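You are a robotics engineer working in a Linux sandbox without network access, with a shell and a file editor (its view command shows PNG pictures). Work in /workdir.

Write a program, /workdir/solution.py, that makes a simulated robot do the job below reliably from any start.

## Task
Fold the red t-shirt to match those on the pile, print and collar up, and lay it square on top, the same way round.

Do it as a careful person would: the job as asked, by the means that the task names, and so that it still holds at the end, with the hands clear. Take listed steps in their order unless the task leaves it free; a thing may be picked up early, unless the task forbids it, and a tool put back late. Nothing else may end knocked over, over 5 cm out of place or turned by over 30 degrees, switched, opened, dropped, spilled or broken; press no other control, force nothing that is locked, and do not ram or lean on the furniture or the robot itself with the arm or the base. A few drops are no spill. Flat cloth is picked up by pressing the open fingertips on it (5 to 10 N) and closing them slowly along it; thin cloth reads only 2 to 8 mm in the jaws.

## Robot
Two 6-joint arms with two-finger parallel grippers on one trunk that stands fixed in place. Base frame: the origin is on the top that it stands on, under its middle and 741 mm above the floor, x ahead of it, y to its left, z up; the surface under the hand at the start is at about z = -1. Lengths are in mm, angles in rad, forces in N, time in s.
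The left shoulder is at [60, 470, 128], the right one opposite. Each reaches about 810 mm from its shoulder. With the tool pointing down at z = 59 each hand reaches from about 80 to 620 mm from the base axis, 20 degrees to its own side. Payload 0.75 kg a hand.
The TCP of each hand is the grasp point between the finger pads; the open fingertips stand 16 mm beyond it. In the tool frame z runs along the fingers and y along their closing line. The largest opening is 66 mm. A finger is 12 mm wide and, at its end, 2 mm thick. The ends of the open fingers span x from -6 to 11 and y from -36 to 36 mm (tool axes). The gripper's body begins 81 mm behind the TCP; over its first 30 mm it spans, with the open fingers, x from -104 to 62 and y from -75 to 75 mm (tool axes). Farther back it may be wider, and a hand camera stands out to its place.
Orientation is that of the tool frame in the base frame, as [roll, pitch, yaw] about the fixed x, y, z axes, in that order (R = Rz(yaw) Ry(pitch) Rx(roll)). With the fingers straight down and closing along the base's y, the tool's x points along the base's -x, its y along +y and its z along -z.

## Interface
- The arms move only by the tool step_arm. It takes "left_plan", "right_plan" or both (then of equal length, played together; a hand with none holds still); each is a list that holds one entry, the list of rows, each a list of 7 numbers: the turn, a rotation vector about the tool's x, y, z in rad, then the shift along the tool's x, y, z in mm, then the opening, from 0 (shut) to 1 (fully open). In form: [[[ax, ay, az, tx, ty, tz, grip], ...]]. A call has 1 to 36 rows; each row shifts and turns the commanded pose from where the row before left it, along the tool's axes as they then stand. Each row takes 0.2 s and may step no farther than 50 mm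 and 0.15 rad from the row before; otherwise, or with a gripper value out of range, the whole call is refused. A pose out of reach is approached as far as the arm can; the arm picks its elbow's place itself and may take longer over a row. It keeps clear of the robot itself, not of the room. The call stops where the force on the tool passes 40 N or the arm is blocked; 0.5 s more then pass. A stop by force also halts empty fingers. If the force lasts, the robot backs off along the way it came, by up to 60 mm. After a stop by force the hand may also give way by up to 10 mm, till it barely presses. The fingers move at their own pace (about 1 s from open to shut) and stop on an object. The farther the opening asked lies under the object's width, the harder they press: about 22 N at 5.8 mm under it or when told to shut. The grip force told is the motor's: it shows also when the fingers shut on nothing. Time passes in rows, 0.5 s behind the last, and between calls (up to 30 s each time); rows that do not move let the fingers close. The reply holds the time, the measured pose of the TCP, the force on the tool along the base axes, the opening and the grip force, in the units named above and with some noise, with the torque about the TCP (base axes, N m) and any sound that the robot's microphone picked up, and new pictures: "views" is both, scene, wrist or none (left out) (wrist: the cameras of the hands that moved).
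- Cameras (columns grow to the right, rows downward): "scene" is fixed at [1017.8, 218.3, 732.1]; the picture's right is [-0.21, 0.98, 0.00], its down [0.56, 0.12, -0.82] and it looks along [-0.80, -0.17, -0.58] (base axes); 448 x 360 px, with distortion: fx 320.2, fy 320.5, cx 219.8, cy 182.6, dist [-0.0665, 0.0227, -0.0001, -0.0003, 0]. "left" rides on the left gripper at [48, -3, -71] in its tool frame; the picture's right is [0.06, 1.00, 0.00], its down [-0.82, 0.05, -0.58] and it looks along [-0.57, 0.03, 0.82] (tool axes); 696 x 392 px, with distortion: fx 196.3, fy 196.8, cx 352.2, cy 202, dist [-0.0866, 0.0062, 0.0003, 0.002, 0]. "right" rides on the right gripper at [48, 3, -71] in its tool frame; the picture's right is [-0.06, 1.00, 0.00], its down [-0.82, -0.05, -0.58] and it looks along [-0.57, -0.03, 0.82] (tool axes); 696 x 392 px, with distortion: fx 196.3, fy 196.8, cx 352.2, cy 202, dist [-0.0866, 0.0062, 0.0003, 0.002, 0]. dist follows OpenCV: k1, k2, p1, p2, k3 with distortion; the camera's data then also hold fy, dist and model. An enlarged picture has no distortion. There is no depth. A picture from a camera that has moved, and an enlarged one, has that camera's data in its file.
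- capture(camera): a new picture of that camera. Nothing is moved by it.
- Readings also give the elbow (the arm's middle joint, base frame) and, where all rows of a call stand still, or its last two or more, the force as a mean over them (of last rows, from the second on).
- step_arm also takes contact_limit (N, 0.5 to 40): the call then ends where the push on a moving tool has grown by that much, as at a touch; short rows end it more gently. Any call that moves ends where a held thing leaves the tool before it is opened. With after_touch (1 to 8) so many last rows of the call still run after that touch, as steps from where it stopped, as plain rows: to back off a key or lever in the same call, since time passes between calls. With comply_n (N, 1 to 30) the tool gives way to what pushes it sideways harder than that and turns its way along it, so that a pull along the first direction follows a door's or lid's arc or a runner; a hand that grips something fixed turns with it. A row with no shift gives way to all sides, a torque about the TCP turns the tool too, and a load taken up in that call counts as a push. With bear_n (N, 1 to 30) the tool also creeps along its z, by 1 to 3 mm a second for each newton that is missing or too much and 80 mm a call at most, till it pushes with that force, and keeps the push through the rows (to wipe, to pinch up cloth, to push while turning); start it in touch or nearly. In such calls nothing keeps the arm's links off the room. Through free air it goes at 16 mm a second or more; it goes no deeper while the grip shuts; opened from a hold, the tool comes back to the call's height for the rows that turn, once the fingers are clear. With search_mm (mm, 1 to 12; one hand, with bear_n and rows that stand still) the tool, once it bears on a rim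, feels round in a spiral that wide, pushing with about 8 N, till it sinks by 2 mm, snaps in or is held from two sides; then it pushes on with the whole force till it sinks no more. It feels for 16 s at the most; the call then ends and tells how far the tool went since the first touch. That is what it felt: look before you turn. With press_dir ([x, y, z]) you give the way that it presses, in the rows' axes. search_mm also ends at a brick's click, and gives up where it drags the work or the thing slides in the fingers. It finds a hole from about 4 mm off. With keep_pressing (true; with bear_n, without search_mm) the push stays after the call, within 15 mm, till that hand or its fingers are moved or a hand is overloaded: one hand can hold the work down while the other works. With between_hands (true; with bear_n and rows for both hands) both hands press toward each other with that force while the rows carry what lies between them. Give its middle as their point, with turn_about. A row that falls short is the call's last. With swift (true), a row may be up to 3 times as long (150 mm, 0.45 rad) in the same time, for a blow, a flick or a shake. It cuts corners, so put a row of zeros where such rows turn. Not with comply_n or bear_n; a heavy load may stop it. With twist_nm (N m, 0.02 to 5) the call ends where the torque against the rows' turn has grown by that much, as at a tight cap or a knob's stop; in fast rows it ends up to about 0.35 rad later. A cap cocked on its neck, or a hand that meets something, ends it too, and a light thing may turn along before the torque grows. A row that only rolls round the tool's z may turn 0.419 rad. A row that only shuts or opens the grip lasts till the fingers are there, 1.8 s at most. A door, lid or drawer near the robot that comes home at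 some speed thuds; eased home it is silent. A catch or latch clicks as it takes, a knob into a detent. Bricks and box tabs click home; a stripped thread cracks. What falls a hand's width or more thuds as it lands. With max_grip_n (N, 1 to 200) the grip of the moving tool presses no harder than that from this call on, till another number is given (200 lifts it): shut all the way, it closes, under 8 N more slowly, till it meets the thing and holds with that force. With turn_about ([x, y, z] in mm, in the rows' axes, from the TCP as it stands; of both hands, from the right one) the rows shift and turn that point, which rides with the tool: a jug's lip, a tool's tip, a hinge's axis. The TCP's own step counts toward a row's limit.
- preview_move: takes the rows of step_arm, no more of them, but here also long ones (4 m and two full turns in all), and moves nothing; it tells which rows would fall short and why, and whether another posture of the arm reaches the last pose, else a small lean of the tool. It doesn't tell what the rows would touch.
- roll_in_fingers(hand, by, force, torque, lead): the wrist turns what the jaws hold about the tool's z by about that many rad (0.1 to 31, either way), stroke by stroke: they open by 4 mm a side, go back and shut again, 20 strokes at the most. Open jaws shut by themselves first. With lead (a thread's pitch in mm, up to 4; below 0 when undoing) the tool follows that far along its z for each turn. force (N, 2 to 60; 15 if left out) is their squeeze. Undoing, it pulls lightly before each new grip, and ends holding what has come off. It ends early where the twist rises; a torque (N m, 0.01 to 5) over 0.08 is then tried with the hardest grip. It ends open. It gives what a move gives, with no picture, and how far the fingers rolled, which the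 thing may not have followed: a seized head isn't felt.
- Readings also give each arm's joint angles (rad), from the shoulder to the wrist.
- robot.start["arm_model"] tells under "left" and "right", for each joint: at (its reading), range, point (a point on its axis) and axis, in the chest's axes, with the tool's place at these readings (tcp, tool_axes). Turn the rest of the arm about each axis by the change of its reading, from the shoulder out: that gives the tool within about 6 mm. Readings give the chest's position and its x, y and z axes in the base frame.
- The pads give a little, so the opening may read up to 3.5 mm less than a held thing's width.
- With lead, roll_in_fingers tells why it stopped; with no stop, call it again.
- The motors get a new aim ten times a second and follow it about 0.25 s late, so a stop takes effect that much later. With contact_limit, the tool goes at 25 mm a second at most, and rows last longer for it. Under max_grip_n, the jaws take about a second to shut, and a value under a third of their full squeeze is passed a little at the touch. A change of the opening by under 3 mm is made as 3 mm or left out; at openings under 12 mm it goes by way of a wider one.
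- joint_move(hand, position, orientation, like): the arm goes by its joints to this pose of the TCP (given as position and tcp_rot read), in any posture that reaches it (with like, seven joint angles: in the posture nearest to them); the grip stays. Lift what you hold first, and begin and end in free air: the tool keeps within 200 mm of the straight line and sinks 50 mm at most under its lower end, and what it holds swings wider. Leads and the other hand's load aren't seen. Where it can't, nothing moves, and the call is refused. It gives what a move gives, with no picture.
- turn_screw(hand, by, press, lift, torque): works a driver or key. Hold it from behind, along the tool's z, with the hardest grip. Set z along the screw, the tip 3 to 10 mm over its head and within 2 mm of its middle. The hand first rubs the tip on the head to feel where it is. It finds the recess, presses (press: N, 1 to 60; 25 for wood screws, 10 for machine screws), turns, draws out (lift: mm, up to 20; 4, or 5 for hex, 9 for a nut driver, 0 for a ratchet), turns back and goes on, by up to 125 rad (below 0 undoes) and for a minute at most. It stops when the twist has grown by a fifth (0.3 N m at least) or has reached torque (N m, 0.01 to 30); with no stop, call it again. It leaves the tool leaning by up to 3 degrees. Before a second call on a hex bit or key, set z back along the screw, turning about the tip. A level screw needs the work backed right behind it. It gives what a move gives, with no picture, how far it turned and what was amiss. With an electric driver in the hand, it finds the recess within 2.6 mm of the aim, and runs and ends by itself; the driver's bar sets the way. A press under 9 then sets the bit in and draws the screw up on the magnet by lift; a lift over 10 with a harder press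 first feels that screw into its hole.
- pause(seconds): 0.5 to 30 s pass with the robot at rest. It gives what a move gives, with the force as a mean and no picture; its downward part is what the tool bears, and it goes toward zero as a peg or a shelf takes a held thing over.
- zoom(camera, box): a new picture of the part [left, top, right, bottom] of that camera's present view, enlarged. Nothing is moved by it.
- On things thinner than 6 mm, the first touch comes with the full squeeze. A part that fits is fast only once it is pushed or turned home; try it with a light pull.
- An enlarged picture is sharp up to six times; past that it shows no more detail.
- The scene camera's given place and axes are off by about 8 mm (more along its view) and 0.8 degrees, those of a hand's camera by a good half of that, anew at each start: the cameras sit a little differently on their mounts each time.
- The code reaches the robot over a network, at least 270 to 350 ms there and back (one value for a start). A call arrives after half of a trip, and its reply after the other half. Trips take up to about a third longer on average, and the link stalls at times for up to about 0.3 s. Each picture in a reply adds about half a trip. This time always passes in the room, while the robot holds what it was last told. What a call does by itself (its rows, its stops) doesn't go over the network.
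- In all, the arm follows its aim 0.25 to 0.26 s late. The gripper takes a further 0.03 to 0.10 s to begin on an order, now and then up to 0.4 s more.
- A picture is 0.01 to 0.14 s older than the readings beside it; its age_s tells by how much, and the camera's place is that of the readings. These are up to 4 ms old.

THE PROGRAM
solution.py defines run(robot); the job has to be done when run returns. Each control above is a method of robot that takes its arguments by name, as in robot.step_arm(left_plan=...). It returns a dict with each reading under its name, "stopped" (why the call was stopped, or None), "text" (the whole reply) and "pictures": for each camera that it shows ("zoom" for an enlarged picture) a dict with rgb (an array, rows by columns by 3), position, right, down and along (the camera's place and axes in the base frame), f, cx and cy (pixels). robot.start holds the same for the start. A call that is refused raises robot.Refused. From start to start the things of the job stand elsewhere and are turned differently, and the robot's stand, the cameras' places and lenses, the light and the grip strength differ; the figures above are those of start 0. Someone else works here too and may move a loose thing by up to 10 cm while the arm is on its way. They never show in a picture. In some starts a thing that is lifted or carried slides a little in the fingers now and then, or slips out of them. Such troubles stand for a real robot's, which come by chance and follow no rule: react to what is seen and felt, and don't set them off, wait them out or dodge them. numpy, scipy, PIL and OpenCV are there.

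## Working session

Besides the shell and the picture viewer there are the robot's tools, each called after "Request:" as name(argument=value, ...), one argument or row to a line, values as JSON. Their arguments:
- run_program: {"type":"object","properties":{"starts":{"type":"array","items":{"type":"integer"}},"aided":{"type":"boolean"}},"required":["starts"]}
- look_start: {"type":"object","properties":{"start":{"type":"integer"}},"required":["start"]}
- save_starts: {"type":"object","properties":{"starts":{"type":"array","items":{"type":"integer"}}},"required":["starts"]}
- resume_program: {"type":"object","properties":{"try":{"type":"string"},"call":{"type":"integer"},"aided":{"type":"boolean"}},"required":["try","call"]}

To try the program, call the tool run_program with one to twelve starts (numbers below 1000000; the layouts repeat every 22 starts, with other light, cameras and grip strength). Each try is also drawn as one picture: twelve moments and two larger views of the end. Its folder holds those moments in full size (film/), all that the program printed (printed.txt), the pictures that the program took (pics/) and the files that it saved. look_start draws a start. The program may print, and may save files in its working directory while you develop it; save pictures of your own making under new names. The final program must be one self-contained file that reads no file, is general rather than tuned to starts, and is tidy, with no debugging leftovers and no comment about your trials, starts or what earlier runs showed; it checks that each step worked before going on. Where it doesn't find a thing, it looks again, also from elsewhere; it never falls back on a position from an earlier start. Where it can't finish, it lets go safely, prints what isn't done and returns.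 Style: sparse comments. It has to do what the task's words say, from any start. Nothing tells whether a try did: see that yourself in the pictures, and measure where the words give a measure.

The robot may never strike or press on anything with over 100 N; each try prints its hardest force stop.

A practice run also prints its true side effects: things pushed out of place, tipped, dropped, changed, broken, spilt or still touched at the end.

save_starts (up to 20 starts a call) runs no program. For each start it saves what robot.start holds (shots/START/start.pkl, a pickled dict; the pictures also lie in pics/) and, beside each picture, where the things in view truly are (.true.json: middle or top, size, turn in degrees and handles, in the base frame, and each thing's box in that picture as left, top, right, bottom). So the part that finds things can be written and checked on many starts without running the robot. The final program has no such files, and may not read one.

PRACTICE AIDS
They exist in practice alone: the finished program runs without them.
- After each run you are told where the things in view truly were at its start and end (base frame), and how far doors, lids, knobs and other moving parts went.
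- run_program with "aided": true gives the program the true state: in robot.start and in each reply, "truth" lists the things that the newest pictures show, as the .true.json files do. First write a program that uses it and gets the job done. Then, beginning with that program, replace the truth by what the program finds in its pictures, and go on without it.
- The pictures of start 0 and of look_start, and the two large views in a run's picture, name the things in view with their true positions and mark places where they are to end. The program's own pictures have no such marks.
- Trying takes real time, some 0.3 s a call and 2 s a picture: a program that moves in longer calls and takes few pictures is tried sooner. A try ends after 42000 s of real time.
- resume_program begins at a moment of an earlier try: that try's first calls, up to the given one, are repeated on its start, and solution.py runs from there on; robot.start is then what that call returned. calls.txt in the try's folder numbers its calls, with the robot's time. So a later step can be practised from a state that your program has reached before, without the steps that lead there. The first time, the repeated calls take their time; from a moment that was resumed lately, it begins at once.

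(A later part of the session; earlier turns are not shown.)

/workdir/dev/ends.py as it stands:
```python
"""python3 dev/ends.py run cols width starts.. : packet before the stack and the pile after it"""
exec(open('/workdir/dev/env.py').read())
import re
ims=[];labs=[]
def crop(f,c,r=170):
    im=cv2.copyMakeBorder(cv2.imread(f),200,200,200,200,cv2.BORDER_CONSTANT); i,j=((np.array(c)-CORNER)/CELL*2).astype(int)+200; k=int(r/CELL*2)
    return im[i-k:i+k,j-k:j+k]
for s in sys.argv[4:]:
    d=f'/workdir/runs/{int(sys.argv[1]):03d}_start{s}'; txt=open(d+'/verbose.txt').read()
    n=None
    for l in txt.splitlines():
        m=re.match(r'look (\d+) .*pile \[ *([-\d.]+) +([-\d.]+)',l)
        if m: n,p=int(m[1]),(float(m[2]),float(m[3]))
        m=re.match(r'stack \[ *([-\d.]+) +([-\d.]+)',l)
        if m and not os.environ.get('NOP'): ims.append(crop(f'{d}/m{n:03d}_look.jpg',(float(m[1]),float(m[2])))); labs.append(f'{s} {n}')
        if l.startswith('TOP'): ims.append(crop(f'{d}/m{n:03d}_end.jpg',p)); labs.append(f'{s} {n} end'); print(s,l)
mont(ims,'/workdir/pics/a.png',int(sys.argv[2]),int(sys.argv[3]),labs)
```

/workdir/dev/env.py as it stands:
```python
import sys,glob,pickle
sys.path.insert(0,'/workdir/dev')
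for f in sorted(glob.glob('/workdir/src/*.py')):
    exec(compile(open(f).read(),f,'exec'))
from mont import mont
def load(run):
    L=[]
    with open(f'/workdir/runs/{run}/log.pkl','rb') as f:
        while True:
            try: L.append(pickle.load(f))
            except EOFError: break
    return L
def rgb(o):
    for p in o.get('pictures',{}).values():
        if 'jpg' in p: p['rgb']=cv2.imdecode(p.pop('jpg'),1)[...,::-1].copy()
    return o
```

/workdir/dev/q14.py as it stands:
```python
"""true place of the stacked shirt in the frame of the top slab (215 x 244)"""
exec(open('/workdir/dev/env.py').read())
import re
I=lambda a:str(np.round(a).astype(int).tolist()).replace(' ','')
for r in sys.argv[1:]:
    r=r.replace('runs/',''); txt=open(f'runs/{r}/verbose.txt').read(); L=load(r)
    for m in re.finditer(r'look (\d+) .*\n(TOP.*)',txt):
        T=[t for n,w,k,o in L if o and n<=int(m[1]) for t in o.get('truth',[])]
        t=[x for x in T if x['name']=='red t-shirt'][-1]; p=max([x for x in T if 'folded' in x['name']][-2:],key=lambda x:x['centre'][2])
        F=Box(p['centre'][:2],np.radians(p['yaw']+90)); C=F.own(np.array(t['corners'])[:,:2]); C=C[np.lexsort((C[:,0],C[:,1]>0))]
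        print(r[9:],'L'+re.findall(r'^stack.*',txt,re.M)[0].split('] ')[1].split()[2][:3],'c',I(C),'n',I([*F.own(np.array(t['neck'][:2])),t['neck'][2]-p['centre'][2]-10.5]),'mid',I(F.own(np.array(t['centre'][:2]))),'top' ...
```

Request:
run_program(
  starts=[881,883,884,886,887,889,891,892,893,898,900,901],
  aided=true,
)

```text
start 881: the program ran to its end; ended at 507 s after 128 calls; force stops 0; side effects: none; picture: runs/025_start881/film.png
truly, at the start (base frame, mm): red t-shirt middle [323.0, -238.0, 29.0], its own corners (two of the hem, then the upper outer ends) [[398.0, -266.0, 1.0], [337.0, -210.0, 4.0], [344.0, -154.0, 0.0], [369.0, -332.0, 0.0]], the middle of its top edge [227.0, -203.0, 9.0], 18% lying open; folded red t-shirt middle [181.0, 214.0, 31.0], turned 102.0 degrees; folded red t-shirt middle [170.0, 204.0, 10.0], turned 99.0 degrees
truly, at the end (base frame, mm): red t-shirt middle [174.0, 217.0, 54.0], its own corners (two of the hem, then the upper outer ends) [[122.0, 154.0, 53.0], [108.0, 245.0, 48.0], [121.0, 184.0, 48.0], [189.0, 137.0, 55.0]], the middle of its top edge [57.0, 168.0, 33.0], 30% lying open; folded red t-shirt middle [172.0, 224.0, 31.0], turned 105.0 degrees; folded red t-shirt middle [160.0, 220.0, 10.0], turned 102.0 degrees
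shove shake shove spread shove turn side in_half shove stack shove 505.9
The shirt lies folded on the pile.
real 3378 s

start 883: the program ran to its end; ended at 381 s after 101 calls; force stops 0; side effects: none; picture: runs/025_start883/film.png
truly, at the start (base frame, mm): red t-shirt middle [319.0, -258.0, 20.0], its own corners (two of the hem, then the upper outer ends) [[399.0, -271.0, -8.0], [328.0, -229.0, -5.0], [323.0, -172.0, -9.0], [383.0, -342.0, -9.0]], the middle of its top edge [219.0, -244.0, -1.0], 18% lying open; folded red t-shirt middle [402.0, 345.0, 21.0], turned 113.0 degrees; folded red t-shirt middle [394.0, 337.0, 0.0], turned 111.0 degrees
truly, at the end (base frame, mm): red t-shirt middle [418.0, 357.0, 45.0], its own corners (two of the hem, then the upper outer ends) [[367.0, 281.0, 41.0], [335.0, 395.0, 45.0], [386.0, 366.0, 49.0], [424.0, 285.0, 50.0]], the middle of its top edge [288.0, 321.0, 27.0], 32% lying open; folded red t-shirt middle [412.0, 353.0, 21.0], turned 112.0 degrees; folded red t-shirt middle [400.0, 345.0, 0.0], turned 110.0 degrees
shake spread turn side in_half shove stack shove 380.5
The shirt lies folded on the pile.
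real 3210 s

start 884: the program ran to its end; ended at 401 s after 101 calls; force stops 0; side effects: none; picture: runs/025_start884/film.png
truly, at the start (base frame, mm): red t-shirt middle [364.0, -283.0, 26.0], its own corners (two of the hem, then the upper outer ends) [[437.0, -317.0, -2.0], [380.0, -256.0, 1.0], [391.0, -201.0, -3.0], [403.0, -380.0, -3.0]], the middle of its top edge [271.0, -241.0, 5.0], 18% lying open
truly, at the end (base frame, mm): red t-shirt middle [343.0, 121.0, 52.0], its own corners (two of the hem, then the upper outer ends) [[270.0, 65.0, 45.0], [279.0, 158.0, 52.0], [271.0, 98.0, 61.0], [328.0, 113.0, 47.0]], the middle of its top edge [220.0, 115.0, 39.0], 29% lying open
shove shake spread turn side in_half stack shove 400.8
The shirt lies folded on the pile.
real 3426 s

start 886: the program ran to its end; ended at 339 s after 83 calls; force stops 0; side effects: none; picture: runs/025_start886/film.png
truly, at the start (base frame, mm): red t-shirt middle [302.0, -157.0, 26.0], its own corners (two of the hem, then the upper outer ends) [[381.0, -168.0, -2.0], [309.0, -128.0, 1.0], [303.0, -71.0, -3.0], [368.0, -239.0, -3.0]], the middle of its top edge [201.0, -145.0, 6.0], 18% lying open; folded red t-shirt middle [192.0, 259.0, 28.0], turned 118.0 degrees; folded red t-shirt middle [185.0, 251.0, 7.0], turned 116.0 degrees
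truly, at the end (base frame, mm): red t-shirt middle [203.0, 253.0, 51.0], its own corners (two of the hem, then the upper outer ends) [[137.0, 185.0, 47.0], [113.0, 285.0, 52.0], [180.0, 232.0, 43.0], [204.0, 196.0, 46.0]], the middle of its top edge [85.0, 207.0, 40.0], 30% lying open; folded red t-shirt middle [194.0, 254.0, 28.0], turned 116.0 degrees; folded red t-shirt middle [187.0, 246.0, 7.0], turned 113.0 degrees
shake spread turn side in_half stack 338.4
The shirt lies folded on the pile.
real 3233 s

start 887: the program ran to its end; ended at 420 s after 113 calls; force stops 0; side effects: none; picture: runs/025_start887/film.png
truly, at the start (base frame, mm): red t-shirt middle [339.0, -201.0, 21.0], its own corners (two of the hem, then the upper outer ends) [[403.0, -250.0, -8.0], [360.0, -179.0, -5.0], [382.0, -127.0, -8.0], [356.0, -305.0, -8.0]], the middle of its top edge [256.0, -141.0, 0.0], 18% lying open; folded red t-shirt middle [357.0, 224.0, 22.0], turned 107.0 degrees; folded red t-shirt middle [348.0, 212.0, 1.0], turned 105.0 degrees
truly, at the end (base frame, mm): red t-shirt middle [356.0, 213.0, 45.0], its own corners (two of the hem, then the upper outer ends) [[279.0, 163.0, 39.0], [281.0, 237.0, 38.0], [289.0, 188.0, 37.0], [356.0, 147.0, 44.0]], the middle of its top edge [230.0, 195.0, 23.0], 30% lying open; folded red t-shirt middle [355.0, 214.0, 22.0], turned 100.0 degrees; folded red t-shirt middle [341.0, 216.0, 1.0], turned 95.0 degrees
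shove shake spread turn side in_half shove stack shove 419.1
The shirt lies folded on the pile.
real 3337 s

start 889: the program ran to its end; ended at 1621 s after 470 calls; force stops 1, the hardest at 42 N; side effects: js tee on the floor; js pile was pushed out of place; picture: runs/025_start889/film.png
truly, at the start (base frame, mm): red t-shirt middle [34.0, -200.0, 21.0], its own corners (two of the hem, then the upper outer ends) [[112.0, -218.0, -8.0], [44.0, -171.0, -5.0], [43.0, -114.0, -8.0], [92.0, -288.0, -8.0]], the middle of its top edge [-66.0, -179.0, 0.0], 18% lying open
truly, at the end (base frame, mm): red t-shirt middle [293.0, -86.0, -733.0], its own corners (two of the hem, then the upper outer ends) [[261.0, -143.0, -718.0], [199.0, -183.0, -736.0], [164.0, 56.0, -746.0], [471.0, -65.0, -748.0]], the middle of its top edge [253.0, -23.0, -747.0], 32% lying open
Setback: a move ended early: stopped in row 9 (left hand): the force on the tool passed its limit at 42 N (the readings are from after the stop); the commanded pose is now the measured one.
Setback: no shirt in view.
Setback: no shirt in view.
Setback: no shirt in view.
Setback: no shirt in view.
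Setback: no shirt in view.
Setback: no shirt in view.
Setback: no shirt in view.
Setback: no shirt in view.
Setback: no shirt in view.
Setback: no shirt in view.
Setback: no shirt in view.
Setback: no shirt in view.
Setback: no shirt in view.
Setback: no shirt in view.
Setback: no shirt in view.
Setback: no shirt in view.
Setback: no shirt in view.
Setback: no shirt in view.
Setback: no shirt in view.
Setback: no shirt in view.
Setback: no shirt in view.
Setback: no shirt in view.
Setback: no shirt in view.
Setback: no shirt in view.
Setback: no shirt in view.
Setback: no shirt in view.
Setback: no shirt in view.
Setback: no shirt in view.
shove! shove draw_in shove shove shove shove 1620.7
Not done: the shirt does not lie folded on the pile; the pile is not back in its place.
real 2162 s

start 891: the program ran to its end; ended at 393 s after 100 calls; force stops 0; side effects: none; picture: runs/025_start891/film.png
truly, at the start (base frame, mm): red t-shirt middle [331.0, -61.0, 20.0], its own corners (two of the hem, then the upper outer ends) [[411.0, -61.0, -8.0], [334.0, -30.0, -5.0], [320.0, 25.0, -8.0], [407.0, -133.0, -8.0]], the middle of its top edge [229.0, -63.0, 0.0], 18% lying open; folded red t-shirt middle [325.0, 448.0, 22.0], turned 92.0 degrees; folded red t-shirt middle [316.0, 447.0, 1.0], turned 89.0 degrees
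truly, at the end (base frame, mm): red t-shirt middle [351.0, 442.0, 45.0], its own corners (two of the hem, then the upper outer ends) [[288.0, 375.0, 34.0], [306.0, 516.0, 35.0], [275.0, 470.0, 33.0], [324.0, 367.0, 57.0]], the middle of its top edge [222.0, 465.0, 15.0], 31% lying open; folded red t-shirt middle [349.0, 436.0, 22.0], turned 82.0 degrees; folded red t-shirt middle [342.0, 450.0, 1.0], turned 82.0 degrees
shake spread turn side in_half shove stack shove 392.2
The shirt lies folded on the pile.
real 3143 s

start 892: the program ran to its end; ended at 398 s after 100 calls; force stops 0; side effects: none; picture: runs/025_start892/film.png
truly, at the start (base frame, mm): red t-shirt middle [349.0, -24.0, 29.0], its own corners (two of the hem, then the upper outer ends) [[422.0, -59.0, 0.0], [366.0, 2.0, 3.0], [377.0, 58.0, 0.0], [387.0, -122.0, 0.0]], the middle of its top edge [257.0, 19.0, 8.0], 18% lying open; folded red t-shirt middle [352.0, 441.0, 30.0], turned 87.0 degrees; folded red t-shirt middle [343.0, 440.0, 9.0], turned 85.0 degrees
truly, at the end (base frame, mm): red t-shirt middle [366.0, 451.0, 54.0], its own corners (two of the hem, then the upper outer ends) [[289.0, 349.0, 42.0], [338.0, 555.0, 48.0], [378.0, 505.0, 57.0], [330.0, 433.0, 54.0]], the middle of its top edge [252.0, 468.0, 39.0], 30% lying open; folded red t-shirt middle [370.0, 437.0, 30.0], turned 84.0 degrees; folded red t-shirt middle [360.0, 439.0, 9.0], turned 84.0 degrees
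shake spread turn side in_half shove stack shove 397.7
The shirt lies folded on the pile.
real 3567 s

start 893: the program ran to its end; ended at 485 s after 128 calls; force stops 0; side effects: none; picture: runs/025_start893/film.png
truly, at the start (base frame, mm): red t-shirt middle [127.0, 137.0, 28.0], its own corners (two of the hem, then the upper outer ends) [[53.0, 168.0, -1.0], [112.0, 110.0, 2.0], [104.0, 54.0, -1.0], [84.0, 233.0, -1.0]], the middle of its top edge [222.0, 99.0, 7.0], 18% lying open; folded red t-shirt middle [155.0, -247.0, 29.0], turned -125.0 degrees; folded red t-shirt middle [165.0, -245.0, 8.0], turned -127.0 degrees
truly, at the end (base frame, mm): red t-shirt middle [142.0, -227.0, 52.0], its own corners (two of the hem, then the upper outer ends) [[246.0, -211.0, 41.0], [149.0, -345.0, 43.0], [152.0, -293.0, 44.0], [152.0, -281.0, 54.0]], the middle of its top edge [282.0, -255.0, 39.0], 32% lying open; folded red t-shirt middle [159.0, -227.0, 29.0], turned -114.0 degrees; folded red t-shirt middle [162.0, -229.0, 8.0], turned -118.0 degrees
shove shake spread turn turn side in_half shove stack shove shove 484.1
The shirt lies folded on the pile.
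real 3452 s

start 898: the program ran to its end; ended at 385 s after 100 calls; force stops 0; side effects: none; picture: runs/025_start898/film.png
truly, at the start (base frame, mm): red t-shirt middle [410.0, -240.0, 30.0], its own corners (two of the hem, then the upper outer ends) [[484.0, -270.0, 1.0], [424.0, -213.0, 4.0], [432.0, -157.0, 1.0], [454.0, -335.0, 1.0]], the middle of its top edge [314.0, -204.0, 9.0], 18% lying open; folded red t-shirt middle [294.0, 278.0, 31.0], turned 107.0 degrees; folded red t-shirt middle [284.0, 264.0, 10.0], turned 105.0 degrees
truly, at the end (base frame, mm): red t-shirt middle [312.0, 269.0, 55.0], its own corners (two of the hem, then the upper outer ends) [[251.0, 215.0, 49.0], [248.0, 302.0, 46.0], [268.0, 218.0, 62.0], [282.0, 270.0, 58.0]], the middle of its top edge [179.0, 242.0, 39.0], 30% lying open; folded red t-shirt middle [300.0, 268.0, 31.0], turned 105.0 degrees; folded red t-shirt middle [287.0, 265.0, 10.0], turned 103.0 degrees
shake spread turn side in_half shove stack shove 384.4
The shirt lies folded on the pile.
real 3311 s

start 900: the program ran to its end; ended at 434 s after 109 calls; force stops 0; side effects: js tee is still touched; picture: runs/025_start900/film.png
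truly, at the start (base frame, mm): red t-shirt middle [294.0, -167.0, 21.0], its own corners (two of the hem, then the upper outer ends) [[375.0, -167.0, -7.0], [298.0, -137.0, -4.0], [283.0, -82.0, -8.0], [371.0, -239.0, -8.0]], the middle of its top edge [192.0, -170.0, 0.0], 18% lying open; folded red t-shirt middle [272.0, 302.0, 22.0], turned 82.0 degrees; folded red t-shirt middle [262.0, 305.0, 1.0], turned 80.0 degrees
truly, at the end (base frame, mm): red t-shirt middle [259.0, 304.0, 45.0], its own corners (two of the hem, then the upper outer ends) [[146.0, 295.0, 41.0], [188.0, 389.0, 39.0], [281.0, 401.0, 44.0], [281.0, 213.0, 52.0]], the middle of its top edge [133.0, 316.0, 31.0], 30% lying open; folded red t-shirt middle [253.0, 313.0, 22.0], turned 78.0 degrees; folded red t-shirt middle [244.0, 321.0, 1.0], turned 76.0 degrees
shake spread turn side in_half shove stack shove shove 433.5
The shirt lies folded on the pile.
real 3955 s

start 901: the program ran to its end; ended at 468 s after 126 calls; force stops 1, the hardest at 40 N; side effects: none; picture: runs/025_start901/film.png
truly, at the start (base frame, mm): red t-shirt middle [387.0, -104.0, 25.0], its own corners (two of the hem, then the upper outer ends) [[450.0, -155.0, -3.0], [409.0, -83.0, 0.0], [433.0, -31.0, -4.0], [402.0, -208.0, -4.0]], the middle of its top edge [307.0, -41.0, 5.0], 18% lying open; folded red t-shirt middle [314.0, 346.0, 27.0], turned 118.0 degrees; folded red t-shirt middle [308.0, 338.0, 6.0], turned 116.0 degrees
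truly, at the end (base frame, mm): red t-shirt middle [320.0, 345.0, 51.0], its own corners (two of the hem, then the upper outer ends) [[261.0, 275.0, 45.0], [245.0, 379.0, 45.0], [281.0, 316.0, 57.0], [336.0, 239.0, 43.0]], the middle of its top edge [188.0, 315.0, 36.0], 31% lying open; folded red t-shirt middle [310.0, 337.0, 27.0], turned 107.0 degrees; folded red t-shirt middle [299.0, 336.0, 6.0], turned 107.0 degrees
Setback: no pile in view.
Setback: a move ended early: stopped in row 11 (left hand): the force on the tool passed its limit at 40 N (the readings are from after the stop); the commanded pose is now the measured one.
shake spread turn side in_half shove! shove stack shove shove 467.5
The shirt lies folded on the pile.
real 3342 s
```

```bash
cd /workdir && python3 dev/q14.py runs/025_* ; NOP=1 python3 dev/ends.py 25 6 320 881 883 884 886 887 889 891 892 893 898 900 901
```

```text
881 L237 c [[-96,-104],[99,-112],[-124,115],[95,122]] n [-26,124,-6] mid [-8,-1] top 42 TOP [-6 0 ] 217 224 2 0 64 0 [ 3 53 ] [14 -1 1 14 ]
883 L245 c [[-111,-127],[91,-130],[-127,105],[105,99]] n [0,116,16] mid [-13,-17] top 60 TOP [-5 -4 ] 227 240 1 0 60 0 [ 9 42 ] [16 10 12 6 ]
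884 L238 c [[-96,-111],[102,-114],[-95,113],[116,111]] n [2,114,2] mid [6,-7] top 44 TOP [-5 -4 ] 214 237 -2 0 64 0 [-3 37 ] [ 9 2 10 3 ]
886 L240 c [[-117,-102],[99,-123],[-101,119],[112,104]] n [6,119,2] mid [-5,-8] top 38 TOP [-7 -2 ] 224 232 -4 0 60 0 [-8 35 ] [18 8 7 1 ]
887 L232 c [[-106,-102],[101,-110],[-108,118],[113,101]] n [5,127,-8] mid [0,-1] top 42 TOP [-5 -3 ] 216 225 -1 0 64 0 [ 2 41 ] [10 9 3 -1 ]
891 L243 c [[-104,-100],[115,-114],[-117,108],[130,98]] n [10,129,-16] mid [5,-1] top 50 TOP [ 2 -1 ] 219 222 2 0 66 0 [14 48 ] [14 11 1 10 ]
892 L232 c [[-109,-72],[112,-111],[-115,103],[115,109]] n [16,119,0] mid [10,4] top 48 TOP [3 5 ] 230 212 -1 0 64 0 [11 41 ] [10 16 -3 4 ]
893 L244 c [[-96,-121],[113,-122],[-96,114],[103,109]] n [-26,125,-2] mid [7,-14] top 42 TOP [ 4 -2 ] 222 235 2 0 62 0 [-28 21 ] [ 7 17 5 7 ]
898 L247 c [[-103,-114],[94,-128],[-101,113],[103,105]] n [7,124,-2] mid [-2,-12] top 38 TOP [-2 -7 ] 208 231 0 0 62 0 [ 3 38 ] [ 4 2 13 4 ]
900 L234 c [[-103,-104],[98,-108],[-91,127],[109,109]] n [-22,119,-2] mid [-9,-6] top 44 TOP [-11 1 ] 233 227 -1 0 60 0 [-11 33 ] [27 3 2 9 ]
901 L247 c [[-96,-118],[114,-120],[-111,101],[121,102]] n [15,122,0] mid [5,-11] top 38 TOP [ -4 -13 ] 213 214 -1 0 68 0 [ 7 33 ] [ 8 3 9 -15 ]
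881 TOP [-6.  0.] 217 224 2.0 64.0 [ 3. 53.] [14. -1.  1. 14.]
883 TOP [-5. -4.] 227 240 1.0 60.0 [ 9. 42.] [16. 10. 12.  6.]
884 TOP [-5. -4.] 214 237 -2.0 64.0 [-3. 37.] [ 9.  2. 10.  3.]
886 TOP [-7. -2.] 224 232 -4.0 60.0 [-8. 35.] [18.  8.  7.  1.]
887 TOP [-5. -3.] 216 225 -1.0 64.0 [ 2. 41.] [10.  9.  3. -1.]
891 TOP [ 2. -1.] 219 222 2.0 66.0 [14. 48.] [14. 11.  1. 10.]
892 TOP [3. 5.] 230 212 -1.0 64.0 [11. 41.] [10. 16. -3.  4.]
893 TOP [ 4. -2.] 222 235 2.0 62.0 [-28.  21.] [ 7. 17.  5.  7.]
898 TOP [-2. -7.] 208 231 0.0 62.0 [ 3. 38.] [ 4.  2. 13.  4.]
900 TOP [-11.   1.] 233 227 -1.0 60.0 [-11.  33.] [27.  3.  2.  9.]
901 TOP [ -4. -13.] 213 214 -1.0 68.0 [ 7. 33.] [  8.   3.   9. -15.]
```

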